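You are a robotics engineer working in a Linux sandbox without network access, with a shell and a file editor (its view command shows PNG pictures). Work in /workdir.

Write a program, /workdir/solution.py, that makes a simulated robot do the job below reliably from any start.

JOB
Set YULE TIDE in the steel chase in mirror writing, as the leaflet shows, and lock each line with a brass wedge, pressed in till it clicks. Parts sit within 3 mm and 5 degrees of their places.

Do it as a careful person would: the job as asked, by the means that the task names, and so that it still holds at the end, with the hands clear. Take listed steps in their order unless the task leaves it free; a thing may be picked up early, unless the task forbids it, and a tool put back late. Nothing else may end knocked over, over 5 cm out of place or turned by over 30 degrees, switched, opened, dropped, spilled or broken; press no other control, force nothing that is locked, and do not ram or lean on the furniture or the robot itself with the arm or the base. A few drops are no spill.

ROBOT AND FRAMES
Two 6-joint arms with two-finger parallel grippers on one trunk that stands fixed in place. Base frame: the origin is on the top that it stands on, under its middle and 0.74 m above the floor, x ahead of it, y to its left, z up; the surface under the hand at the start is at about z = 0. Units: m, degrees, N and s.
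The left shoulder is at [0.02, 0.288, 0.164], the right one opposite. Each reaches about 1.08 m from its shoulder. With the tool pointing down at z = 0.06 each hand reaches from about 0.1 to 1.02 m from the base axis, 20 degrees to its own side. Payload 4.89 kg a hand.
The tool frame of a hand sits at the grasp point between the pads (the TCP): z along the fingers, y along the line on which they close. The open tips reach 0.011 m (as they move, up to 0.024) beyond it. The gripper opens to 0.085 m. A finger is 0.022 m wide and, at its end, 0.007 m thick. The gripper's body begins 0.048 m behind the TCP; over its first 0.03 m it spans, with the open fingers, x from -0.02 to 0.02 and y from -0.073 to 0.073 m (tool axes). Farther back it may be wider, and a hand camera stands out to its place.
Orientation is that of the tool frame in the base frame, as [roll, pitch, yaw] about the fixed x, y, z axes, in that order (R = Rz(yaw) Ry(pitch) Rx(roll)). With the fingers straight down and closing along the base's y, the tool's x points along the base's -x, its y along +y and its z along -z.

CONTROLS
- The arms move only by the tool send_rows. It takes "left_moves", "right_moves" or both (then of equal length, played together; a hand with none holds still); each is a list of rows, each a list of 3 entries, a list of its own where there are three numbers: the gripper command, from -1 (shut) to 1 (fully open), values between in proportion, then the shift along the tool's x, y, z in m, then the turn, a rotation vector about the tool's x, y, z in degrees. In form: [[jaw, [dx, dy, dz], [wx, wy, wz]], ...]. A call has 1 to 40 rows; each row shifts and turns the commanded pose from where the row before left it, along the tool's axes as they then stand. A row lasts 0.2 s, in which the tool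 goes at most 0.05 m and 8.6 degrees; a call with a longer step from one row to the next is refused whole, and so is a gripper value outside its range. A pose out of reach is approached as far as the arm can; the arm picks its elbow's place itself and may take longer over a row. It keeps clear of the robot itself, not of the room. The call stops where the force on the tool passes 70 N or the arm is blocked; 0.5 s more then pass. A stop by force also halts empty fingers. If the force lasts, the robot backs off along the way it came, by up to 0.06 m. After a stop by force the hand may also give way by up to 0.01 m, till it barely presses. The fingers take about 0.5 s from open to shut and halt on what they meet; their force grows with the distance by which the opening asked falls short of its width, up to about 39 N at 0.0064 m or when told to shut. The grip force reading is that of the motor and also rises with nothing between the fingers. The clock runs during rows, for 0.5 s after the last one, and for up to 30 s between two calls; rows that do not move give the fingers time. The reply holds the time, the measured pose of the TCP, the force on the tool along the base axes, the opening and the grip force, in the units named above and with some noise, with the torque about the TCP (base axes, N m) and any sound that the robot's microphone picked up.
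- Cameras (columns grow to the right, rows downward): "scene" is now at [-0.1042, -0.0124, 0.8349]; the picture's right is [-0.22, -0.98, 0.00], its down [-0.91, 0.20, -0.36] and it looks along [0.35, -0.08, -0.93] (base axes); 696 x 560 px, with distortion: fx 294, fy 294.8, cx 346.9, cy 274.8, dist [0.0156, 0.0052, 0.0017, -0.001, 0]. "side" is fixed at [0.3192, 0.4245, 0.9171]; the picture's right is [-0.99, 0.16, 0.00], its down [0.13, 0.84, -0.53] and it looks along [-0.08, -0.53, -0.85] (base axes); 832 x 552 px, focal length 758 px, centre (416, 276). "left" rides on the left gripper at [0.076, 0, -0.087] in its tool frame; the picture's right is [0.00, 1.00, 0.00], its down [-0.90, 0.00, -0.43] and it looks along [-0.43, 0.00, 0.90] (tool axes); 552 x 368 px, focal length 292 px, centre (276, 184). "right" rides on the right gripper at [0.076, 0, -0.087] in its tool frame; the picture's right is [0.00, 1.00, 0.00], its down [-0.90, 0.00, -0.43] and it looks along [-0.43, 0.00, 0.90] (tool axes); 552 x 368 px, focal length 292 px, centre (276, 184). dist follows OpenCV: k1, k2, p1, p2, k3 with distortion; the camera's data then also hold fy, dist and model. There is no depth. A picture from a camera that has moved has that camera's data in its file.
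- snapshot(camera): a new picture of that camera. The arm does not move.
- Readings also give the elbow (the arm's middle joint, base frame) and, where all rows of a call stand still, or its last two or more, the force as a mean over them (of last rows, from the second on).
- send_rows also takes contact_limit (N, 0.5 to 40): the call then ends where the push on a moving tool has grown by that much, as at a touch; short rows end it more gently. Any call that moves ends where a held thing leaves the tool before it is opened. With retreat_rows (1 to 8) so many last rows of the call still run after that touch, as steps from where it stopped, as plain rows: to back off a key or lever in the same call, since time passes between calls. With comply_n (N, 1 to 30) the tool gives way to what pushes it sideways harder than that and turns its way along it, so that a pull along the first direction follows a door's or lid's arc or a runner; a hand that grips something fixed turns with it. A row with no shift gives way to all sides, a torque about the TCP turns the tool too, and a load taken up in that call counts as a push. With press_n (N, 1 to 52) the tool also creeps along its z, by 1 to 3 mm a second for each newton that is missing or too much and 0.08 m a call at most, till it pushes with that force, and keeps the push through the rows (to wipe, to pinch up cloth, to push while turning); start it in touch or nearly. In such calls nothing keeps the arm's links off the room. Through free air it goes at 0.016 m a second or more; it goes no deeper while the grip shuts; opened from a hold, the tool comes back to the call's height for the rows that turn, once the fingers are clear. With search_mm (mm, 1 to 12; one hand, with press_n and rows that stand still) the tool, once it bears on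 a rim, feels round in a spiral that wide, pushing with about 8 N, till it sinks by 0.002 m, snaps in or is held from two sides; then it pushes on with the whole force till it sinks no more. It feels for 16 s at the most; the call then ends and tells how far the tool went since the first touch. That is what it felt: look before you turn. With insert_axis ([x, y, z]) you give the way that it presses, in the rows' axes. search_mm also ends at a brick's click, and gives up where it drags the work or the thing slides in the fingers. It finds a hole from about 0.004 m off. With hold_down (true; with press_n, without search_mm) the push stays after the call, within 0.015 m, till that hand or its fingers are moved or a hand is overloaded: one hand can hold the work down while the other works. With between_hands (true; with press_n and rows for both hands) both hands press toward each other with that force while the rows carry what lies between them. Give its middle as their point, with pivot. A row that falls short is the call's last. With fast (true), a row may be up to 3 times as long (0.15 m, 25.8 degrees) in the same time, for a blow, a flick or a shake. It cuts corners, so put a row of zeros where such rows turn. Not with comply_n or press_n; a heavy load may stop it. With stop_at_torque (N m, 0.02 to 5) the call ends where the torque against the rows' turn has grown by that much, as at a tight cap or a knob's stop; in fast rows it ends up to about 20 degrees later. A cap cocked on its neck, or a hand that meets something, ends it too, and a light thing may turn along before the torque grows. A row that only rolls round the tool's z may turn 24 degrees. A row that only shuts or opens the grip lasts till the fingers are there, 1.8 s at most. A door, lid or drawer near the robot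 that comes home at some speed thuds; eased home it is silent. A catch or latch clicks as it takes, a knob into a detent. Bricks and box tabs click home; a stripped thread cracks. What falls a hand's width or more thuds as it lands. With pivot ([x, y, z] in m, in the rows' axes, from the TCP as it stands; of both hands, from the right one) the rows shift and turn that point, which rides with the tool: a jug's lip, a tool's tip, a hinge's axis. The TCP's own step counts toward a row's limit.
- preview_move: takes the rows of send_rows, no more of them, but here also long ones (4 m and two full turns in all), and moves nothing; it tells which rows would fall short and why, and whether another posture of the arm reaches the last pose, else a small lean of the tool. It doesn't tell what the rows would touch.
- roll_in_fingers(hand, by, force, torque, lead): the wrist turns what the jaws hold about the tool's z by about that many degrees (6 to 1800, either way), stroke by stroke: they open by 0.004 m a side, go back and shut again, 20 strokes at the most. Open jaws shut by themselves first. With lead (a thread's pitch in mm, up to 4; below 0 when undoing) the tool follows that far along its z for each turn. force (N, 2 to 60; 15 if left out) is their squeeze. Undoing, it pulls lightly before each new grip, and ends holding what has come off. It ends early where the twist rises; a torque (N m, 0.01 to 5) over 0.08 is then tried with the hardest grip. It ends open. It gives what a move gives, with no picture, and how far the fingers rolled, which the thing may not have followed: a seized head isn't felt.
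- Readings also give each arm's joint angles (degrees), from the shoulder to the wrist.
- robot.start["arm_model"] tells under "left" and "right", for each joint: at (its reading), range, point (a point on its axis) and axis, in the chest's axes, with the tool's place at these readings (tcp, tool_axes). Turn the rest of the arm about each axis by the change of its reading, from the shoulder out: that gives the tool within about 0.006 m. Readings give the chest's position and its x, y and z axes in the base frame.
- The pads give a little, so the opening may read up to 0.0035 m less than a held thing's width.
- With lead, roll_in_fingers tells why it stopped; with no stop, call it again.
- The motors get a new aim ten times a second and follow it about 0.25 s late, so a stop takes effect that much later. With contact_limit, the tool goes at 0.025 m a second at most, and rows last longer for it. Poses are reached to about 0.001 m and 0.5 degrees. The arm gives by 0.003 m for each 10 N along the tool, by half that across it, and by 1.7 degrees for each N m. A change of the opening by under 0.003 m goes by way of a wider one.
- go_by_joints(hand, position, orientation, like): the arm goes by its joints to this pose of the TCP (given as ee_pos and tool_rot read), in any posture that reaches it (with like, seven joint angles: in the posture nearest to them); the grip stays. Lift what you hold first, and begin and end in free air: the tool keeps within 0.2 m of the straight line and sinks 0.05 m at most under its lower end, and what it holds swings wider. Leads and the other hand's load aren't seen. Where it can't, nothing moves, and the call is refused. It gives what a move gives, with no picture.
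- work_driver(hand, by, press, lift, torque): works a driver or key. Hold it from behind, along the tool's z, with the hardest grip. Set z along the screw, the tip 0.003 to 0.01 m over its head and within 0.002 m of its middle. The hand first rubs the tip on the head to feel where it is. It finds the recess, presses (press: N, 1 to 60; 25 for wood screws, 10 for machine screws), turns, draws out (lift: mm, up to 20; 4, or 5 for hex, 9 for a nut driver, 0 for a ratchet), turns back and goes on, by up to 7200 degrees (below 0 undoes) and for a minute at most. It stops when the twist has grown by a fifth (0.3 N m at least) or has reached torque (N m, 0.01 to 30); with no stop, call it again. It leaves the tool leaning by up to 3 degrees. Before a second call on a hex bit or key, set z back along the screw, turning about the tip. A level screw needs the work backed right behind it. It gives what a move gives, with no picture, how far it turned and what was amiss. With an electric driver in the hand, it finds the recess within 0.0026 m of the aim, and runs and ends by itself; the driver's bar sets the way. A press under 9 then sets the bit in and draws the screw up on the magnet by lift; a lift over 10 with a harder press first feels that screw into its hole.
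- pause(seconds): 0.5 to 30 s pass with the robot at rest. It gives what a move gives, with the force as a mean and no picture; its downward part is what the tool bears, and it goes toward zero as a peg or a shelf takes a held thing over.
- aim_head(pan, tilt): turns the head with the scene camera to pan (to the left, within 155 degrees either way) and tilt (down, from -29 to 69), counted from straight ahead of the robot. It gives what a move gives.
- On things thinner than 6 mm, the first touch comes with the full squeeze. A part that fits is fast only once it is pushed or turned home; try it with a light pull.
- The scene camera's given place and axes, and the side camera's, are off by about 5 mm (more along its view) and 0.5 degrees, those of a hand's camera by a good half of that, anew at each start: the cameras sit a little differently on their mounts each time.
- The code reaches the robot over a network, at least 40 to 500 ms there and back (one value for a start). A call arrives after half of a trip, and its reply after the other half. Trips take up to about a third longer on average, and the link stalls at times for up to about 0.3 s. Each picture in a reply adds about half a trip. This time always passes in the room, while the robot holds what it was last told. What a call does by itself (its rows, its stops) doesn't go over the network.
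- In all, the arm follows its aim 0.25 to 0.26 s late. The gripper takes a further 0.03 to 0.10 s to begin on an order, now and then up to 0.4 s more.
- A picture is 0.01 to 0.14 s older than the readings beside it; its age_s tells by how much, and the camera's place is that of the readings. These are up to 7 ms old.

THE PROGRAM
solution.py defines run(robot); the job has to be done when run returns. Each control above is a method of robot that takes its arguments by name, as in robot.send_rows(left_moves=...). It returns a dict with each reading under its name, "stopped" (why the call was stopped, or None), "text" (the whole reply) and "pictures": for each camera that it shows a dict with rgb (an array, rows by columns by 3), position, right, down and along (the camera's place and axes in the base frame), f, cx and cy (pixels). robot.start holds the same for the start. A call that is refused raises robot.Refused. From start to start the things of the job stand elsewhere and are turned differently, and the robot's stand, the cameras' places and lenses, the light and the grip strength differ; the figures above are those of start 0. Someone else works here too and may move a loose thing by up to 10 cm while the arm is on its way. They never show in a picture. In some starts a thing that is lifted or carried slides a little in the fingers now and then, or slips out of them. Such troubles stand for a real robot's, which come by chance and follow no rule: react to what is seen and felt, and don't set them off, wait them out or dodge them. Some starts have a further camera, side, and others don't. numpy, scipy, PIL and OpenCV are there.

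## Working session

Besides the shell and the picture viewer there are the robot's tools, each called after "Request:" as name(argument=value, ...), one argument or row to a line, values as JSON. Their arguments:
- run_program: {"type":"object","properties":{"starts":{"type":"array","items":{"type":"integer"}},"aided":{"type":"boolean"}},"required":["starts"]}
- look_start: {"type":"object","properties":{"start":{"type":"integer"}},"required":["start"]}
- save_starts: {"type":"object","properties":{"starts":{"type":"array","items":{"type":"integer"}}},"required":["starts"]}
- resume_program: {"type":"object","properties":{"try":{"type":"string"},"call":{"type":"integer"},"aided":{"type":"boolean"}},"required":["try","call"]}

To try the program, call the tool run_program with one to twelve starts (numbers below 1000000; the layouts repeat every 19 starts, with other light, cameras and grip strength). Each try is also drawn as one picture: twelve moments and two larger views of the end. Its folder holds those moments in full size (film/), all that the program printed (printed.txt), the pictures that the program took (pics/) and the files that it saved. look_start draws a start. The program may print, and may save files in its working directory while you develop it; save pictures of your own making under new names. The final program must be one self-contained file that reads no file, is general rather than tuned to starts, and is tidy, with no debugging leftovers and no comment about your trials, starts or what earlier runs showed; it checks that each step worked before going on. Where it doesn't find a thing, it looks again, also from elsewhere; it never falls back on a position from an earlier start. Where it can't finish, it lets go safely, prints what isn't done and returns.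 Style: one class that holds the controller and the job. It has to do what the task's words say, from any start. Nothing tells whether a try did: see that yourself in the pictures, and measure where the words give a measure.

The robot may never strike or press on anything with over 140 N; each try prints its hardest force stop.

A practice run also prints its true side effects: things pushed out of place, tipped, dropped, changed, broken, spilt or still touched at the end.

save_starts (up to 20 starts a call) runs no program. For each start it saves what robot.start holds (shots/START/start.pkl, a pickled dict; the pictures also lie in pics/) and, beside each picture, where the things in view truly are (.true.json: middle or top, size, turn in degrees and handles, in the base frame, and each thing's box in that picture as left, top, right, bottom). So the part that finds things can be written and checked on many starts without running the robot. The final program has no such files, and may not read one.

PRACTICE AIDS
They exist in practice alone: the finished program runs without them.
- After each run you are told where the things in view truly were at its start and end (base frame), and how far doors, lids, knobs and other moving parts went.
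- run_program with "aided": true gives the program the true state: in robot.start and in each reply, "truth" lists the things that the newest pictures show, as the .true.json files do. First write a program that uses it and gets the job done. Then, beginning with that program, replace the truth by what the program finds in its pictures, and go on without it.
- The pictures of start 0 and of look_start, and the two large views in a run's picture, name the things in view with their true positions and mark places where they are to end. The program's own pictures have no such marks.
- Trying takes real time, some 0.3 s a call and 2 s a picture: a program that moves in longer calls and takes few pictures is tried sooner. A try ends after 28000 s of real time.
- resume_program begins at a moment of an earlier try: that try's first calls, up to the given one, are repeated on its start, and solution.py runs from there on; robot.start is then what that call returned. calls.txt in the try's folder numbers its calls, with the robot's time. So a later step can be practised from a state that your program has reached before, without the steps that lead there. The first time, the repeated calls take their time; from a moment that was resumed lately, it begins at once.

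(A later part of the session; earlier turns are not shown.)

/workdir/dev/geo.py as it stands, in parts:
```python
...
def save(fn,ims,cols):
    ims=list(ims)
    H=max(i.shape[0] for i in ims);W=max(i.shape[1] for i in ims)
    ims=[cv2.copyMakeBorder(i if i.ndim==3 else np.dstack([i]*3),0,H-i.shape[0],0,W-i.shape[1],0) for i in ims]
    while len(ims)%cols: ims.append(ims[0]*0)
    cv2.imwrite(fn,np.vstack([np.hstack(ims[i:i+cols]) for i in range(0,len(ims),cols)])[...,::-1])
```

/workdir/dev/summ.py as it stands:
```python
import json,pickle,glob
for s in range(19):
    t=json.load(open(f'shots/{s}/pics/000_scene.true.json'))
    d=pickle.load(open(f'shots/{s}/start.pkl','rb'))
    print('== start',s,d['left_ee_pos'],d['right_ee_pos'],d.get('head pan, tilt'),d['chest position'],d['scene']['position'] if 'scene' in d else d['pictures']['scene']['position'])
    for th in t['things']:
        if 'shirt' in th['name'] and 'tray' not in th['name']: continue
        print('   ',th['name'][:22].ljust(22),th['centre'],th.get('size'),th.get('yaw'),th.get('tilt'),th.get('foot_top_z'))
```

View /workdir/start0/pics/000_scene.png

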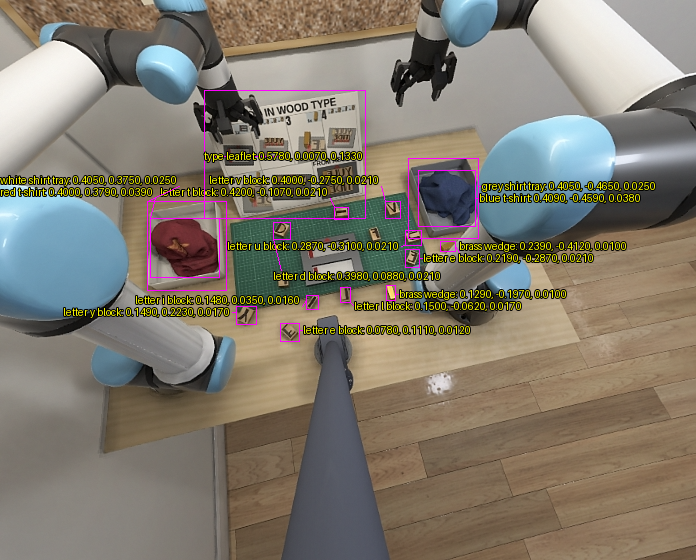

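View /workdir/start0/pics/000_side.png

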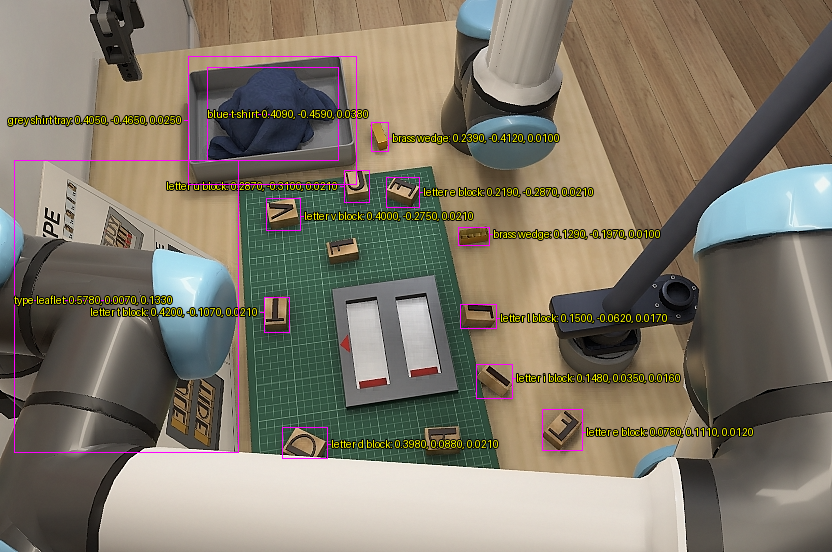

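```bash
cd /workdir; python dev/summ.py | grep -v "type project\|leaflet\|tray" | cut -c1-130 | head -330
```

```text
== start 0 [0.5455, 0.1313, 0.2618] [0.5324, -0.3334, 0.3024] [-12.6, 68.8] [-0.0, 0.0, 0.164] [-0.1042 -0.0124  0.8349]
    letter y block         [0.149, 0.223, 0.017] [0.032, 0.042, 0.023] 54.0 14 [0.0, 0.035]
    letter u block         [0.287, -0.31, 0.021] [0.031, 0.042, 0.023] -177.0 0 [0.009, 0.032]
    letter l block         [0.15, -0.062, 0.017] [0.024, 0.042, 0.023] -93.0 16 [0.0, 0.034]
    letter e block         [0.219, -0.287, 0.021] [0.027, 0.042, 0.023] -126.0 0 [0.009, 0.032]
    letter t block         [0.42, -0.107, 0.021] [0.03, 0.042, 0.023] -5.0 0 [0.009, 0.032]
    letter i block         [0.148, 0.035, 0.016] [0.014, 0.042, 0.023] 47.0 22 [-0.001, 0.033]
    letter d block         [0.398, 0.088, 0.021] [0.034, 0.042, 0.023] 54.0 0 [0.009, 0.032]
    letter e block         [0.078, 0.111, 0.012] [0.027, 0.042, 0.023] 127.0 0 [0.0, 0.023]
    brass wedge            [0.239, -0.412, 0.01] [0.016, 0.042, 0.019] -171.0 0 [0.0, 0.019]
    brass wedge            [0.129, -0.197, 0.01] [0.016, 0.042, 0.019] 91.0 0 [0.0, 0.019]
    letter v block         [0.4, -0.275, 0.021] [0.035, 0.042, 0.023] -85.0 0 [0.009, 0.032]
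== start 1 [0.5137, 0.4569, 0.3468] [0.5576, -0.0632, 0.3273] None [0.0001, -0.0001, 0.164] [ 0.0553 -0.0661  1.0292]
    letter y block         [0.443, 0.052, 0.021] [0.032, 0.042, 0.023] 94.0 0 [0.009, 0.032]
    letter u block         [0.127, -0.086, 0.012] [0.031, 0.042, 0.023] -178.0 0 [0.0, 0.023]
    letter l block         [0.225, 0.346, 0.021] [0.024, 0.042, 0.023] 142.0 0 [0.009, 0.032]
    letter e block         [0.29, -0.022, 0.021] [0.027, 0.042, 0.023] 1.0 0 [0.009, 0.032]
    letter t block         [0.152, 0.007, 0.012] [0.03, 0.042, 0.023] 41.0 0 [0.0, 0.023]
    letter i block         [0.328, 0.215, 0.021] [0.014, 0.042, 0.023] -91.0 0 [0.009, 0.032]
    letter d block         [0.184, 0.192, 0.012] [0.034, 0.042, 0.023] 112.0 0 [0.0, 0.023]
    letter e block         [0.464, 0.145, 0.021] [0.027, 0.042, 0.023] -115.0 0 [0.009, 0.032]
    brass wedge            [0.282, -0.131, 0.019] [0.016, 0.042, 0.019] 91.0 0 [0.009, 0.028]
    brass wedge            [0.2, 0.078, 0.015] [0.016, 0.042, 0.019] -120.0 16 [-0.001, 0.03]
    letter v block         [0.45, -0.125, 0.021] [0.035, 0.042, 0.023] -85.0 0 [0.009, 0.032]
    letter f block         [0.37, -0.045, 0.021] [0.026, 0.042, 0.023] -87.0 0 [0.009, 0.032]
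== start 2 [0.5446, 0.3431, 0.3449] [0.549, -0.1152, 0.3481] None [0.0001, -0.0001, 0.1639] [-0.0367 -0.0225  1.0694]
    letter y block         [0.15, -0.042, 0.012] [0.032, 0.042, 0.023] 95.0 0 [0.0, 0.023]
    letter u block         [0.432, -0.06, 0.021] [0.031, 0.042, 0.023] 52.0 0 [0.009, 0.032]
    letter l block         [0.358, 0.266, 0.021] [0.024, 0.042, 0.023] 96.0 0 [0.009, 0.032]
    letter e block         [0.472, 0.179, 0.021] [0.027, 0.042, 0.023] 84.0 0 [0.009, 0.032]
    letter t block         [0.279, -0.264, 0.021] [0.03, 0.042, 0.023] 66.0 0 [0.009, 0.032]
    letter i block         [0.195, 0.176, 0.007] [0.014, 0.042, 0.023] 21.0 90 [0.0, 0.014]
    letter d block         [0.258, 0.305, 0.02] [0.034, 0.042, 0.023] -166.0 22 [-0.001, 0.04]
    letter e block         [0.346, 0.193, 0.021] [0.027, 0.042, 0.023] 2.0 0 [0.009, 0.032]
    brass wedge            [0.486, -0.013, 0.019] [0.016, 0.042, 0.019] 171.0 0 [0.009, 0.028]
    brass wedge            [0.243, -0.187, 0.019] [0.016, 0.042, 0.019] -110.0 0 [0.009, 0.028]
    letter v block         [0.45, -0.225, 0.021] [0.035, 0.042, 0.023] -85.0 0 [0.009, 0.032]
    letter f block         [0.37, -0.145, 0.021] [0.026, 0.042, 0.023] -87.0 0 [0.009, 0.032]
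== start 3 [0.4545, 0.4207, 0.2875] [0.4737, -0.0318, 0.2916] None [-0.0002, -0.0002, 0.164] [0.1164 0.1311 1.0419]
    letter y block         [0.206, 0.263, 0.018] [0.032, 0.042, 0.023] 178.0 28 [-0.001, 0.036]
    letter u block         [0.467, -0.088, 0.021] [0.031, 0.042, 0.023] 47.0 0 [0.009, 0.032]
    letter l block         [0.294, 0.293, 0.021] [0.024, 0.042, 0.023] -52.0 0 [0.009, 0.032]
    letter e block         [0.482, 0.012, 0.021] [0.027, 0.042, 0.023] 52.0 0 [0.009, 0.032]
    letter t block         [0.183, -0.11, 0.012] [0.03, 0.042, 0.023] 179.0 0 [0.0, 0.023]
    letter i block         [0.202, 0.138, 0.017] [0.014, 0.042, 0.023] -132.0 19 [-0.001, 0.034]
    letter d block         [0.411, 0.201, 0.021] [0.034, 0.042, 0.023] -112.0 0 [0.009, 0.032]
    letter e block         [0.559, 0.265, 0.012] [0.027, 0.042, 0.023] -10.0 0 [0.0, 0.023]
    brass wedge            [0.21, 0.02, 0.017] [0.016, 0.042, 0.019] 94.0 25 [-0.001, 0.035]
    brass wedge            [0.269, -0.271, 0.019] [0.016, 0.042, 0.019] -37.0 0 [0.009, 0.028]
    letter f block         [0.37, -0.145, 0.021] [0.026, 0.042, 0.023] -87.0 0 [0.009, 0.032]
    steel type chase       [0.32, 0.005, 0.016] [0.176, 0.144, 0.013] -90.0 0 [0.009, 0.022]
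== start 4 [0.5068, 0.3185, 0.2809] [0.5497, -0.1123, 0.3333] None [0.0, 0.0001, 0.1641] [-0.0969  0.0848  1.0316]
    letter y block         [0.244, 0.228, 0.021] [0.032, 0.042, 0.023] -108.0 0 [0.009, 0.032]
    letter u block         [0.161, -0.123, 0.021] [0.031, 0.042, 0.023] -63.0 0 [0.009, 0.032]
    letter l block         [0.116, -0.017, 0.021] [0.024, 0.042, 0.023] -22.0 0 [0.009, 0.032]
    letter e block         [0.374, 0.089, 0.021] [0.027, 0.042, 0.023] -25.0 0 [0.009, 0.032]
    letter t block         [0.094, -0.201, 0.012] [0.03, 0.042, 0.023] 5.0 0 [0.0, 0.023]
    letter i block         [0.107, 0.041, 0.018] [0.014, 0.042, 0.023] 104.0 21 [0.0, 0.037]
    letter d block         [0.422, 0.28, 0.019] [0.034, 0.042, 0.023] 65.0 19 [0.0, 0.038]
    letter e block         [0.356, 0.177, 0.021] [0.027, 0.042, 0.023] -120.0 0 [0.009, 0.032]
    brass wedge            [0.106, -0.105, 0.01] [0.016, 0.042, 0.019] 3.0 0 [0.0, 0.019]
    brass wedge            [0.325, -0.304, 0.008] [0.016, 0.042, 0.019] -90.0 90 [0.0, 0.016]
    letter v block         [0.35, -0.225, 0.021] [0.035, 0.042, 0.023] -85.0 0 [0.009, 0.032]
    letter f block         [0.27, -0.145, 0.021] [0.026, 0.042, 0.023] -87.0 0 [0.009, 0.032]
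    letter p block         [0.18, 0.155, 0.021] [0.028, 0.042, 0.023] -96.0 0 [0.009, 0.032]
== start 5 [0.5681, 0.4683, 0.3388] [0.5504, -0.1086, 0.3101] None [-0.0001, -0.0, 0.164] [ 0.0692 -0.0129  1.13  ]
    letter y block         [0.182, 0.126, 0.012] [0.032, 0.042, 0.023] 82.0 0 [0.0, 0.023]
    letter u block         [0.225, -0.187, 0.021] [0.031, 0.042, 0.023] 73.0 0 [0.009, 0.032]
    letter l block         [0.183, 0.177, 0.012] [0.024, 0.042, 0.023] -61.0 90 [0.0, 0.024]
    letter e block         [0.273, -0.271, 0.012] [0.027, 0.042, 0.023] -116.0 0 [0.0, 0.023]
    letter t block         [0.303, -0.066, 0.021] [0.03, 0.042, 0.023] -99.0 0 [0.009, 0.032]
    letter i block         [0.439, 0.063, 0.021] [0.014, 0.042, 0.023] 17.0 0 [0.009, 0.032]
    letter d block         [0.435, 0.146, 0.021] [0.034, 0.042, 0.023] -98.0 0 [0.009, 0.032]
    letter e block         [0.246, 0.374, 0.012] [0.027, 0.042, 0.023] 54.0 0 [0.0, 0.023]
    brass wedge            [0.496, -0.019, 0.019] [0.016, 0.042, 0.019] -149.0 0 [0.009, 0.028]
    brass wedge            [0.179, 0.004, 0.01] [0.016, 0.042, 0.019] 104.0 0 [0.0, 0.019]
    letter v block         [0.45, -0.175, 0.021] [0.035, 0.042, 0.023] -85.0 0 [0.009, 0.032]
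    letter f block         [0.37, -0.095, 0.021] [0.026, 0.042, 0.023] -87.0 0 [0.009, 0.032]
== start 6 [0.638, 0.4724, 0.3395] [0.5598, -0.0386, 0.26] None [0.0, 0.0001, 0.164] [ 0.0355 -0.0021  1.1235]
    letter y block         [0.503, 0.332, 0.021] [0.032, 0.042, 0.023] -175.0 0 [0.009, 0.032]
    letter u block         [0.126, -0.081, 0.012] [0.031, 0.042, 0.023] -29.0 0 [0.0, 0.023]
    letter l block         [0.182, 0.132, 0.012] [0.024, 0.042, 0.023] -20.0 0 [0.0, 0.023]
    letter e block         [0.488, 0.058, 0.021] [0.027, 0.042, 0.023] -153.0 0 [0.009, 0.032]
    letter t block         [0.126, -0.153, 0.012] [0.03, 0.042, 0.023] -101.0 0 [0.0, 0.023]
    letter i block         [0.216, 0.032, 0.021] [0.014, 0.042, 0.023] -175.0 0 [0.009, 0.032]
    letter d block         [0.455, 0.213, 0.021] [0.034, 0.042, 0.023] -82.0 0 [0.009, 0.032]
    letter e block         [0.462, 0.269, 0.021] [0.027, 0.042, 0.023] -2.0 0 [0.009, 0.032]
    brass wedge            [0.427, 0.064, 0.019] [0.016, 0.042, 0.019] 102.0 0 [0.009, 0.028]
    brass wedge            [0.335, -0.171, 0.019] [0.016, 0.042, 0.019] -73.0 0 [0.009, 0.028]
    letter v block         [0.45, -0.175, 0.021] [0.035, 0.042, 0.023] -85.0 0 [0.009, 0.032]
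    letter f block         [0.37, -0.095, 0.021] [0.026, 0.042, 0.023] -87.0 0 [0.009, 0.032]
    steel type chase       [0.32, 0.055, 0.016] [0.176, 0.144, 0.013] -90.0 0 [0.009, 0.022]
== start 7 [0.5373, 0.4341, 0.2595] [0.5552, -0.0801, 0.2517] None [-0.0003, 0.0001, 0.1639] [0.0592 0.0051 1.1249]
    letter y block         [0.268, 0.208, 0.021] [0.032, 0.042, 0.023] 87.0 0 [0.009, 0.032]
    letter u block         [0.275, -0.369, 0.012] [0.031, 0.042, 0.023] 157.0 0 [0.0, 0.023]
    letter l block         [0.203, 0.029, 0.018] [0.024, 0.042, 0.023] -48.0 17 [0.0, 0.036]
    letter e block         [0.496, 0.025, 0.021] [0.027, 0.042, 0.023] -170.0 0 [0.009, 0.032]
    letter t block         [0.189, 0.162, 0.015] [0.03, 0.042, 0.023] 138.0 19 [0.0, 0.031]
    letter i block         [0.332, 0.214, 0.021] [0.014, 0.042, 0.023] 95.0 0 [0.009, 0.032]
    letter d block         [0.424, 0.184, 0.021] [0.034, 0.042, 0.023] 2.0 0 [0.009, 0.032]
    letter e block         [0.188, 0.262, 0.014] [0.027, 0.042, 0.023] -143.0 90 [0.0, 0.027]
    brass wedge            [0.352, -0.258, 0.019] [0.016, 0.042, 0.019] 55.0 0 [0.009, 0.028]
    brass wedge            [0.184, -0.1, 0.01] [0.016, 0.042, 0.019] 164.0 0 [0.0, 0.019]
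    letter v block         [0.45, -0.225, 0.021] [0.035, 0.042, 0.023] -85.0 0 [0.009, 0.032]
    letter f block         [0.37, -0.145, 0.021] [0.026, 0.042, 0.023] -87.0 0 [0.009, 0.032]
== start 8 [0.5293, 0.187, 0.3549] [0.5781, -0.2763, 0.2885] None [-0.0, 0.0001, 0.1639] [0.0813 0.1362 1.0144]
    letter y block         [0.434, -0.05, 0.021] [0.032, 0.042, 0.023] -83.0 0 [0.009, 0.032]
    letter u block         [0.24, -0.314, 0.021] [0.031, 0.042, 0.023] -159.0 0 [0.009, 0.032]
    letter l block         [0.197, -0.167, 0.012] [0.024, 0.042, 0.023] -166.0 0 [0.0, 0.023]
    letter e block         [0.428, -0.225, 0.021] [0.027, 0.042, 0.023] 173.0 0 [0.009, 0.032]
    letter t block         [0.207, 0.053, 0.018] [0.03, 0.042, 0.023] -98.0 20 [0.0, 0.037]
    letter i block         [0.468, 0.143, 0.021] [0.014, 0.042, 0.023] 159.0 0 [0.009, 0.032]
    letter d block         [0.203, 0.151, 0.018] [0.034, 0.042, 0.023] -30.0 16 [0.0, 0.036]
    letter e block         [0.392, 0.146, 0.021] [0.027, 0.042, 0.023] 79.0 0 [0.009, 0.032]
    brass wedge            [0.444, -0.13, 0.019] [0.016, 0.042, 0.019] -26.0 0 [0.009, 0.028]
    brass wedge            [0.217, -0.409, 0.008] [0.016, 0.042, 0.019] 83.0 90 [0.0, 0.016]
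    letter v block         [0.45, -0.325, 0.021] [0.035, 0.042, 0.023] -85.0 0 [0.009, 0.032]
    letter f block         [0.37, -0.245, 0.021] [0.026, 0.042, 0.023] -87.0 0 [0.009, 0.032]
== start 9 [0.5509, 0.1069, 0.3129] [0.4701, -0.3063, 0.3549] None [-0.0001, -0.0, 0.1642] [-0.0834  0.0819  0.9541]
    letter y block         [0.434, -0.028, 0.021] [0.032, 0.042, 0.023] 16.0 0 [0.009, 0.032]
    letter u block         [0.41, -0.14, 0.021] [0.031, 0.042, 0.023] -134.0 0 [0.009, 0.032]
    letter l block         [0.153, -0.017, 0.018] [0.024, 0.042, 0.023] -111.0 16 [0.0, 0.035]
    letter e block         [0.415, -0.195, 0.021] [0.027, 0.042, 0.023] -95.0 0 [0.009, 0.032]
    letter t block         [0.142, -0.174, 0.012] [0.03, 0.042, 0.023] -21.0 0 [0.0, 0.023]
    letter i block         [0.151, 0.213, 0.012] [0.014, 0.042, 0.023] 13.0 0 [0.0, 0.023]
    letter d block         [0.432, 0.12, 0.021] [0.034, 0.042, 0.023] 85.0 0 [0.009, 0.032]
    letter e block         [0.167, 0.122, 0.021] [0.027, 0.042, 0.023] -167.0 0 [0.009, 0.032]
    brass wedge            [0.159, -0.268, 0.017] [0.016, 0.042, 0.019] -60.0 24 [-0.001, 0.034]
    brass wedge            [0.309, -0.352, 0.008] [0.016, 0.042, 0.019] 90.0 90 [0.0, 0.016]
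    letter v block         [0.4, -0.275, 0.021] [0.035, 0.042, 0.023] -85.0 0 [0.009, 0.032]
    letter f block         [0.32, -0.195, 0.021] [0.026, 0.042, 0.023] -87.0 0 [0.009, 0.032]
== start 10 [0.5063, 0.4019, 0.3009] [0.5516, -0.1044, 0.2843] None [0.0001, 0.0001, 0.1641] [-0.0406  0.0026  1.0457]
    letter y block         [0.202, 0.142, 0.017] [0.032, 0.042, 0.023] -34.0 16 [0.0, 0.035]
    letter u block         [0.237, -0.254, 0.021] [0.031, 0.042, 0.023] 111.0 0 [0.009, 0.032]
    letter l block         [0.453, 0.15, 0.021] [0.024, 0.042, 0.023] 19.0 0 [0.009, 0.032]
    letter e block         [0.314, -0.2, 0.021] [0.027, 0.042, 0.023] 163.0 0 [0.009, 0.032]
    letter t block         [0.184, -0.019, 0.012] [0.03, 0.042, 0.023] 50.0 0 [0.0, 0.023]
    letter i block         [0.445, 0.254, 0.021] [0.014, 0.042, 0.023] 156.0 0 [0.009, 0.032]
    letter d block         [0.334, 0.256, 0.021] [0.034, 0.042, 0.023] 177.0 0 [0.009, 0.032]
    letter e block         [0.365, 0.193, 0.021] [0.027, 0.042, 0.023] 92.0 0 [0.009, 0.032]
    brass wedge            [0.488, -0.015, 0.019] [0.016, 0.042, 0.019] -160.0 0 [0.009, 0.028]
    brass wedge            [0.16, -0.304, 0.01] [0.016, 0.042, 0.019] 89.0 0 [0.0, 0.019]
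    letter v block         [0.45, -0.225, 0.021] [0.035, 0.042, 0.023] -85.0 0 [0.009, 0.032]
    letter f block         [0.37, -0.145, 0.021] [0.026, 0.042, 0.023] -87.0 0 [0.009, 0.032]
== start 11 [0.5088, 0.2366, 0.347] [0.5911, -0.192, 0.3354] None [-0.0001, -0.0001, 0.164] [0.1015 0.0044 0.9999]
    letter y block         [0.394, 0.053, 0.021] [0.032, 0.042, 0.023] 22.0 0 [0.009, 0.032]
    letter u block         [0.197, -0.36, 0.017] [0.031, 0.042, 0.023] -141.0 12 [0.0, 0.033]
    letter l block         [0.373, 0.2, 0.021] [0.024, 0.042, 0.023] 162.0 0 [0.009, 0.032]
    letter e block         [0.135, -0.136, 0.012] [0.027, 0.042, 0.023] -114.0 0 [0.0, 0.023]
    letter t block         [0.421, -0.041, 0.021] [0.03, 0.042, 0.023] 148.0 0 [0.009, 0.032]
    letter i block         [0.453, 0.23, 0.021] [0.014, 0.042, 0.023] 34.0 0 [0.009, 0.032]
    letter d block         [0.32, 0.078, 0.021] [0.034, 0.042, 0.023] -108.0 0 [0.009, 0.032]
    letter e block         [0.238, 0.246, 0.021] [0.027, 0.042, 0.023] 120.0 0 [0.009, 0.032]
    brass wedge            [0.249, -0.206, 0.019] [0.016, 0.042, 0.019] 21.0 0 [0.009, 0.028]
    brass wedge            [0.129, -0.263, 0.01] [0.016, 0.042, 0.019] -137.0 0 [0.0, 0.019]
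    letter v block         [0.4, -0.275, 0.021] [0.035, 0.042, 0.023] -85.0 0 [0.009, 0.032]
    letter f block         [0.32, -0.195, 0.021] [0.026, 0.042, 0.023] -87.0 0 [0.009, 0.032]
== start 12 [0.5285, 0.4536, 0.3455] [0.5587, -0.0513, 0.2836] None [0.0, -0.0, 0.164] [0.0022 0.0736 1.1279]
    letter y block         [0.437, 0.086, 0.021] [0.032, 0.042, 0.023] 77.0 0 [0.009, 0.032]
    letter u block         [0.306, -0.268, 0.021] [0.031, 0.042, 0.023] 118.0 0 [0.009, 0.032]
    letter l block         [0.178, 0.276, 0.021] [0.024, 0.042, 0.023] -37.0 0 [0.009, 0.032]
    letter e block         [0.372, -0.281, 0.021] [0.027, 0.042, 0.023] -92.0 0 [0.009, 0.032]
    letter t block         [0.112, -0.085, 0.012] [0.03, 0.042, 0.023] -69.0 0 [0.0, 0.023]
    letter i block         [0.14, 0.049, 0.012] [0.014, 0.042, 0.023] -43.0 0 [0.0, 0.023]
    letter d block         [0.451, 0.282, 0.021] [0.034, 0.042, 0.023] -139.0 0 [0.009, 0.032]
    letter e block         [0.375, 0.279, 0.021] [0.027, 0.042, 0.023] -168.0 0 [0.009, 0.032]
    brass wedge            [0.33, 0.129, 0.019] [0.016, 0.042, 0.019] 116.0 0 [0.009, 0.028]
    brass wedge            [0.432, -0.076, 0.019] [0.016, 0.042, 0.019] -94.0 0 [0.009, 0.028]
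    letter v block         [0.4, -0.225, 0.021] [0.035, 0.042, 0.023] -85.0 0 [0.009, 0.032]
    letter f block         [0.32, -0.145, 0.021] [0.026, 0.042, 0.023] -87.0 0 [0.009, 0.032]
== start 13 [0.5485, 0.1186, 0.3136] [0.638, -0.4655, 0.3292] None [-0.0001, -0.0, 0.1641] [ 0.0069 -0.0826  1.118 ]
    letter y block         [0.276, 0.236, 0.012] [0.032, 0.042, 0.023] 98.0 0 [0.0, 0.023]
    letter u block         [0.463, -0.274, 0.021] [0.031, 0.042, 0.023] 88.0 0 [0.009, 0.032]
    letter l block         [0.429, -0.105, 0.021] [0.024, 0.042, 0.023] 32.0 0 [0.009, 0.032]
    letter e block         [0.445, -0.185, 0.021] [0.027, 0.042, 0.023] 45.0 0 [0.009, 0.032]
    letter t block         [0.207, -0.226, 0.018] [0.03, 0.042, 0.023] 171.0 29 [-0.001, 0.037]
    letter i block         [0.483, 0.108, 0.021] [0.014, 0.042, 0.023] 74.0 0 [0.009, 0.032]
    letter d block         [0.179, -0.007, 0.012] [0.034, 0.042, 0.023] -15.0 0 [0.0, 0.023]
    letter e block         [0.456, -0.01, 0.021] [0.027, 0.042, 0.023] 173.0 0 [0.009, 0.032]
    brass wedge            [0.195, -0.161, 0.008] [0.016, 0.042, 0.019] -173.0 90 [0.0, 0.016]
    brass wedge            [0.282, -0.222, 0.019] [0.016, 0.042, 0.019] -85.0 0 [0.009, 0.028]
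    letter v block         [0.45, -0.325, 0.021] [0.035, 0.042, 0.023] -85.0 0 [0.009, 0.032]
== start 14 [0.5209, 0.3033, 0.3279] [0.6197, -0.0816, 0.2646] None [-0.0, -0.0001, 0.1639] [0.2523 0.1155 1.0136]
    letter y block         [0.349, 0.172, 0.021] [0.032, 0.042, 0.023] 20.0 0 [0.009, 0.032]
    letter u block         [0.152, -0.204, 0.012] [0.031, 0.042, 0.023] -132.0 0 [0.0, 0.023]
    letter l block         [0.41, 0.145, 0.021] [0.024, 0.042, 0.023] -126.0 0 [0.009, 0.032]
    letter e block         [0.467, -0.088, 0.021] [0.027, 0.042, 0.023] 108.0 0 [0.009, 0.032]
    letter t block         [0.479, 0.094, 0.021] [0.03, 0.042, 0.023] 110.0 0 [0.009, 0.032]
    letter i block         [0.343, 0.291, 0.021] [0.014, 0.042, 0.023] 171.0 0 [0.009, 0.032]
    letter d block         [0.274, 0.267, 0.021] [0.034, 0.042, 0.023] 179.0 0 [0.009, 0.032]
    letter e block         [0.22, 0.148, 0.021] [0.027, 0.042, 0.023] 99.0 0 [0.009, 0.032]
    brass wedge            [0.247, -0.233, 0.019] [0.016, 0.042, 0.019] -53.0 0 [0.009, 0.028]
    brass wedge            [0.223, -0.14, 0.019] [0.016, 0.042, 0.019] -19.0 0 [0.009, 0.028]
    letter v block         [0.45, -0.225, 0.021] [0.035, 0.042, 0.023] -85.0 0 [0.009, 0.032]
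    letter f block         [0.37, -0.145, 0.021] [0.026, 0.042, 0.023] -87.0 0 [0.009, 0.032]
== start 15 [0.6819, 0.3595, 0.2869] [0.5251, -0.1972, 0.3008] None [-0.0001, -0.0001, 0.1639] [ 0.0497 -0.1759  1.0713]
    letter y block         [0.24, 0.277, 0.021] [0.032, 0.042, 0.023] -171.0 0 [0.009, 0.032]
    letter u block         [0.437, -0.06, 0.021] [0.031, 0.042, 0.023] -92.0 0 [0.009, 0.032]
    letter l block         [0.489, 0.281, 0.021] [0.024, 0.042, 0.023] 71.0 0 [0.009, 0.032]
    letter e block         [0.355, -0.212, 0.021] [0.027, 0.042, 0.023] 135.0 0 [0.009, 0.032]
    letter t block         [0.276, -0.231, 0.021] [0.03, 0.042, 0.023] 2.0 0 [0.009, 0.032]
    letter i block         [0.369, 0.228, 0.021] [0.014, 0.042, 0.023] -62.0 0 [0.009, 0.032]
    letter d block         [0.202, 0.002, 0.017] [0.034, 0.042, 0.023] 179.0 21 [0.0, 0.033]
    letter e block         [0.24, 0.219, 0.021] [0.027, 0.042, 0.023] 73.0 0 [0.009, 0.032]
    brass wedge            [0.247, -0.288, 0.019] [0.016, 0.042, 0.019] 91.0 0 [0.009, 0.028]
    brass wedge            [0.431, 0.004, 0.019] [0.016, 0.042, 0.019] 144.0 0 [0.009, 0.028]
    letter v block         [0.45, -0.225, 0.021] [0.035, 0.042, 0.023] -85.0 0 [0.009, 0.032]
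    letter f block         [0.37, -0.145, 0.021] [0.026, 0.042, 0.023] -87.0 0 [0.009, 0.032]
== start 16 [0.3433, 0.4439, 0.2907] [0.4662, 0.0894, 0.3338] None [0.0, -0.0001, 0.1641] [ 0.0364 -0.0498  1.0446]
    letter y block         [0.335, 0.251, 0.021] [0.032, 0.042, 0.023] -114.0 0 [0.009, 0.032]
    letter u block         [0.289, -0.274, 0.021] [0.031, 0.042, 0.023] -95.0 0 [0.009, 0.032]
    letter l block         [0.166, 0.258, 0.021] [0.024, 0.042, 0.023] -174.0 0 [0.009, 0.032]
    letter e block         [0.277, -0.206, 0.021] [0.027, 0.042, 0.023] 95.0 0 [0.009, 0.032]
    letter t block         [0.088, 0.017, 0.012] [0.03, 0.042, 0.023] -29.0 0 [0.0, 0.023]
    letter i block         [0.414, 0.057, 0.021] [0.014, 0.042, 0.023] 73.0 0 [0.009, 0.032]
    letter d block         [0.232, 0.317, 0.017] [0.034, 0.042, 0.023] 49.0 13 [0.0, 0.035]
    letter e block         [0.136, 0.117, 0.012] [0.027, 0.042, 0.023] -9.0 0 [0.0, 0.023]
    brass wedge            [0.142, -0.076, 0.01] [0.016, 0.042, 0.019] 17.0 0 [0.0, 0.019]
    brass wedge            [0.146, -0.136, 0.008] [0.016, 0.042, 0.019] 3.0 90 [0.0, 0.016]
    steel type chase       [0.27, 0.005, 0.016] [0.176, 0.144, 0.013] -90.0 0 [0.009, 0.022]
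    letter p block         [0.23, 0.155, 0.021] [0.028, 0.042, 0.023] -96.0 0 [0.009, 0.032]
== start 17 [0.5066, 0.241, 0.2897] [0.5912, -0.1789, 0.2565] None [0.0001, 0.0002, 0.164] [0.133  0.0197 1.4128]
    letter y block         [0.115, 0.159, 0.012] [0.032, 0.042, 0.023] -25.0 0 [0.0, 0.023]
    letter u block         [0.198, -0.304, 0.021] [0.031, 0.042, 0.023] 68.0 0 [0.009, 0.032]
    letter l block         [0.078, 0.071, 0.012] [0.024, 0.042, 0.023] -137.0 0 [0.0, 0.023]
    letter e block         [0.335, -0.328, 0.021] [0.027, 0.042, 0.023] 141.0 0 [0.009, 0.032]
    letter t block         [0.431, 0.04, 0.021] [0.03, 0.042, 0.023] 62.0 0 [0.009, 0.032]
    letter i block         [0.287, 0.215, 0.021] [0.014, 0.042, 0.023] 57.0 0 [0.009, 0.032]
    letter d block         [0.385, -0.033, 0.021] [0.034, 0.042, 0.023] 158.0 0 [0.009, 0.032]
    letter e block         [0.387, 0.17, 0.021] [0.027, 0.042, 0.023] 131.0 0 [0.009, 0.032]
    brass wedge            [0.448, -0.134, 0.019] [0.016, 0.042, 0.019] 163.0 0 [0.009, 0.028]
    brass wedge            [0.237, -0.192, 0.019] [0.016, 0.042, 0.019] 13.0 0 [0.009, 0.028]
    letter v block         [0.4, -0.275, 0.021] [0.035, 0.042, 0.023] -85.0 0 [0.009, 0.032]
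    letter f block         [0.32, -0.195, 0.021] [0.026, 0.042, 0.023] -87.0 0 [0.009, 0.032]
== start 18 [0.4746, -0.0108, 0.2979] [0.5155, -0.6075, 0.2763] None [0.0, -0.0001, 0.164] [ 0.4681 -0.4781  1.0707]
    letter y block         [0.434, -0.072, 0.021] [0.032, 0.042, 0.023] 117.0 0 [0.009, 0.032]
    letter u block         [0.094, -0.284, 0.012] [0.031, 0.042, 0.023] 12.0 0 [0.0, 0.023]
    letter l block         [0.135, 0.121, 0.012] [0.024, 0.042, 0.023] -118.0 90 [0.0, 0.024]
    letter e block         [0.403, -0.181, 0.021] [0.027, 0.042, 0.023] 176.0 0 [0.009, 0.032]
    letter t block         [0.211, -0.398, 0.018] [0.03, 0.042, 0.023] -66.0 22 [-0.001, 0.037]
    letter i block         [0.255, 0.121, 0.021] [0.014, 0.042, 0.023] -59.0 0 [0.009, 0.032]
    letter d block         [0.309, 0.033, 0.021] [0.034, 0.042, 0.023] 176.0 0 [0.009, 0.032]
    letter e block         [0.414, 0.175, 0.021] [0.027, 0.042, 0.023] -141.0 0 [0.009, 0.032]
    brass wedge            [0.21, -0.296, 0.019] [0.016, 0.042, 0.019] 27.0 0 [0.009, 0.028]
    brass wedge            [0.131, -0.105, 0.01] [0.016, 0.042, 0.019] -89.0 0 [0.0, 0.019]
    steel type chase       [0.27, -0.095, 0.016] [0.176, 0.144, 0.013] -90.0 0 [0.009, 0.022]
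    letter p block         [0.23, 0.055, 0.021] [0.028, 0.042, 0.023] -96.0 0 [0.009, 0.032]
```

```bash
cd /workdir; python - <<'E'
import pickle,numpy as np,sys
sys.path.insert(0,'dev')
from geo import *
for r in ['003_start0','004_start0','006_start14','008_start14']:
    L=pickle.load(open(f'runs/{r}/log.pkl','rb'))
    print(r,len(L),[(i,l['h'][0],l['tag']) for i,l in enumerate(L)])
L=pickle.load(open(f'runs/006_start14/log.pkl','rb'))
print(L[0]['pic'].keys()); 
T=L[0]['truth']; print(type(T)); print(T if not isinstance(T,dict) else T.keys())
save('tmp/a.png',[l['pic']['rgb'] for l in L if l['tag'].startswith('final')][:6],2)
E
ls pics runs/006_start14 | head -30
```

```text
003_start0 24 [(0, 'l', 'chase'), (1, 'l', 'chase'), (2, 'l', 'chase'), (3, 'l', 'chase'), (4, 'l', 'chase'), (5, 'l', 'chase'), (6, 'l', 'chase'), (7, 'l', 'chase'), (8, 'l', 'd'), (9, 'l', 'd'), (10, 'l', 'd'), (11, 'l', 't'), (12, 'l', 't'), (13, 'l', 't'), (14, 'l', 'p'), (15, 'l', 'p'), (16, 'l', 'p'), (17, 'r', 'w1'), (18, 'r', 'w1'), (19, 'r', 'w1'), (20, 'r', 'w1'), (21, 'r', 'w2'), (22, 'r', 'w2'), (23, 'r', 'w2')]
004_start0 19 [(0, 'l', 'pre'), (1, 'l', 'pre'), (2, 'l', 'held'), (3, 'l', 'held'), (4, 'l', 'held'), (5, 'l', 'held'), (6, 'l', 'touch'), (7, 'l', 'in'), (8, 'l', 'slid'), (9, 'l', 'done'), (10, 'l', 'w'), (11, 'l', 'w'), (12, 'l', 'heldw'), (13, 'l', 'heldw'), (14, 'l', 'w'), (15, 'l', 'w'), (16, 'l', 'w'), (17, 'l', 'w'), (18, 'l', 'w')]
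006_start14 66 [(0, 'l', 'look_y'), (1, 'l', 'look_y'), (2, 'l', 'pre_y'), (3, 'l', 'held_y'), (4, 'l', 'over_y'), (5, 'l', 'done_y'), (6, 'r', 'look_u'), (7, 'r', 'look_u'), (8, 'r', 'pre_u'), (9, 'r', 'held_u'), (10, 'r', 'over_u'), (11, 'r', 'done_u'), (12, 'l', 'look_l'), (13, 'l', 'look_l'), (14, 'l', 'pre_l'), (15, 'l', 'held_l'), (16, 'l', 'over_l'), (17, 'l', 'done_l'), (18, 'r', 'look_e'), (19, 'r', 'look_e'), (20, 'r', 'pre_e'), (21, 'r', 'held_e'), (22, 'r', 'over_e'), (23, 'r', 'done_e'), (24, 'r', 'look_w'), (25, 'r', 'look_w'), (26, 'r', 'pre_w'), (27, 'r', 'held_w'), (28, 'r', 'over_w'), (29, 'r', 'touch_w'), (30, 'r', 'done_w'), (31, 'l', 'look_t'), (32, 'l', 'look_t'), (33, 'l', 'pre_t'), (34, 'l', 'held_t'), (35, 'l', 'over_t'), (36, 'l', 'done_t'), (37, 'l', 'look_i'), (38, 'l', 'look_i'), (39, 'l', 'pre_i'), (40, 'l', 'held_i'), (41, 'l', 'over_i'), (42, 'l', 'done_i'), (43, 'l', 'look_d'), (44, 'l', 'look_d'), (45, 'l', 'pre_d'), (46, 'l', 'held_d'), (47, 'l', 'over_d'), (48, 'l', 'done_d'), (49, 'l', 'look_e'), (50, 'l', 'look_e'), (51, 'l', 'pre_e'), (52, 'l', 'held_e'), (53, 'l', 'over_e'), (54, 'l', 'done_e'), (55, 'r', 'look_w'), (56, 'r', 'look_w'), (57, 'r', 'pre_w'), (58, 'r', 'held_w'), (59, 'r', 'over_w'), (60, 'r', 'touch_w'), (61, 'r', 'touch_w'), (62, 'r', 'done_w'), (63, 'r', 'final'), (64, 'r', 'final'), (65, 'r', 'final')]
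008_start14 9 [(0, 'r', 'rest'), (1, 'r', 'rest'), (2, 'r', 'rest'), (3, 'r', 'rest'), (4, 'r', 'rest'), (5, 'r', 'w'), (6, 'r', 'w'), (7, 'r', 'w'), (8, 'r', 'w')]
dict_keys(['position', 'right', 'down', 'along', 'f', 'cx', 'cy', 'age_s', 'rgb'])
<class 'list'>
[{'name': 'letter y block', 'centre': [0.349, 0.172, 0.021], 'size': [0.032, 0.042, 0.023], 'yaw': 20.0, 'tilt': 0, 'foot_top_z': [0.009, 0.032]}, {'name': 'letter u block', 'centre': [0.152, -0.204, 0.012], 'size': [0.031, 0.042, 0.023], 'yaw': -132.0, 'tilt': 0, 'foot_top_z': [0.0, 0.023]}, {'name': 'letter l block', 'centre': [0.41, 0.145, 0.021], 'size': [0.024, 0.042, 0.023], 'yaw': -126.0, 'tilt': 0, 'foot_top_z': [0.009, 0.032]}, {'name': 'letter e block', 'centre': [0.467, -0.088, 0.021], 'size': [0.027, 0.042, 0.023], 'yaw': 108.0, 'tilt': 0, 'foot_top_z': [0.009, 0.032]}, {'name': 'letter t block', 'centre': [0.479, 0.094, 0.021], 'size': [0.03, 0.042, 0.023], 'yaw': 110.0, 'tilt': 0, 'foot_top_z': [0.009, 0.032]}, {'name': 'letter i block', 'centre': [0.343, 0.291, 0.021], 'size': [0.014, 0.042, 0.023], 'yaw': 171.0, 'tilt': 0, 'foot_top_z': [0.009, 0.032]}, {'name': 'letter d block', 'centre': [0.274, 0.267, 0.021], 'size': [0.034, 0.042, 0.023], 'yaw': 179.0, 'tilt': 0, 'foot_top_z': [0.009, 0.032]}, {'name': 'letter e block', 'centre': [0.22, 0.148, 0.021], 'size': [0.027, 0.042, 0.023], 'yaw': 99.0, 'tilt': 0, 'foot_top_z': [0.009, 0.032]}, {'name': 'brass wedge', 'centre': [0.247, -0.233, 0.019], 'size': [0.016, 0.042, 0.019], 'yaw': -53.0, 'tilt': 0, 'foot_top_z': [0.009, 0.028]}, {'name': 'brass wedge', 'centre': [0.223, -0.14, 0.019], 'size': [0.016, 0.042, 0.019], 'yaw': -19.0, 'tilt': 0, 'foot_top_z': [0.009, 0.028]}, {'name': 'letter p block', 'centre': [0.28, 0.155, 0.021], 'size': [0.028,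 0.042, 0.023], 'yaw': -96.0, 'tilt': 0, 'foot_top_z': [0.009, 0.032]}, {'name': 'type project board', 'centre': [0.365, 0.005, 0.005], 'size': [0.59, 0.3, 0.009], 'yaw': -90.0, 'tilt': 0, 'foot_top_z': [0.0, 0.009]}, {'name': 'steel type chase', 'centre': [0.32, 0.005, 0.016], 'size': [0.176, 0.144, 0.013], 'yaw': -90.0, 'tilt': 0, 'foot_top_z': [0.009, 0.022]}, {'name': 'red t-shirt', 'centre': [0.45, 0.429, 0.039], 'corners': [[0.356, 0.44, 0.008], [0.396, 0.339, 0.005], [0.559, 0.426, 0.007], [0.509, 0.517, 0.019]], 'top_z': 0.125}, {'name': 'white shirt tray', 'centre': [0.455, 0.425, 0.025], 'size': [0.2, 0.25, 0.05], 'yaw': -90.0, 'tilt': 0, 'foot_top_z': [0.0, 0.05]}, {'name': 'type leaflet', 'centre': [0.625, 0.005, 0.133], 'size': [0.42, 0.193, 0.265], 'yaw': -90.0, 'tilt': 0, 'foot_top_z': [0.0, 0.265]}]
pics:

runs/006_start14:
calls.txt
film
film.png
log.pkl
pics
printed.txt
solution.py
```

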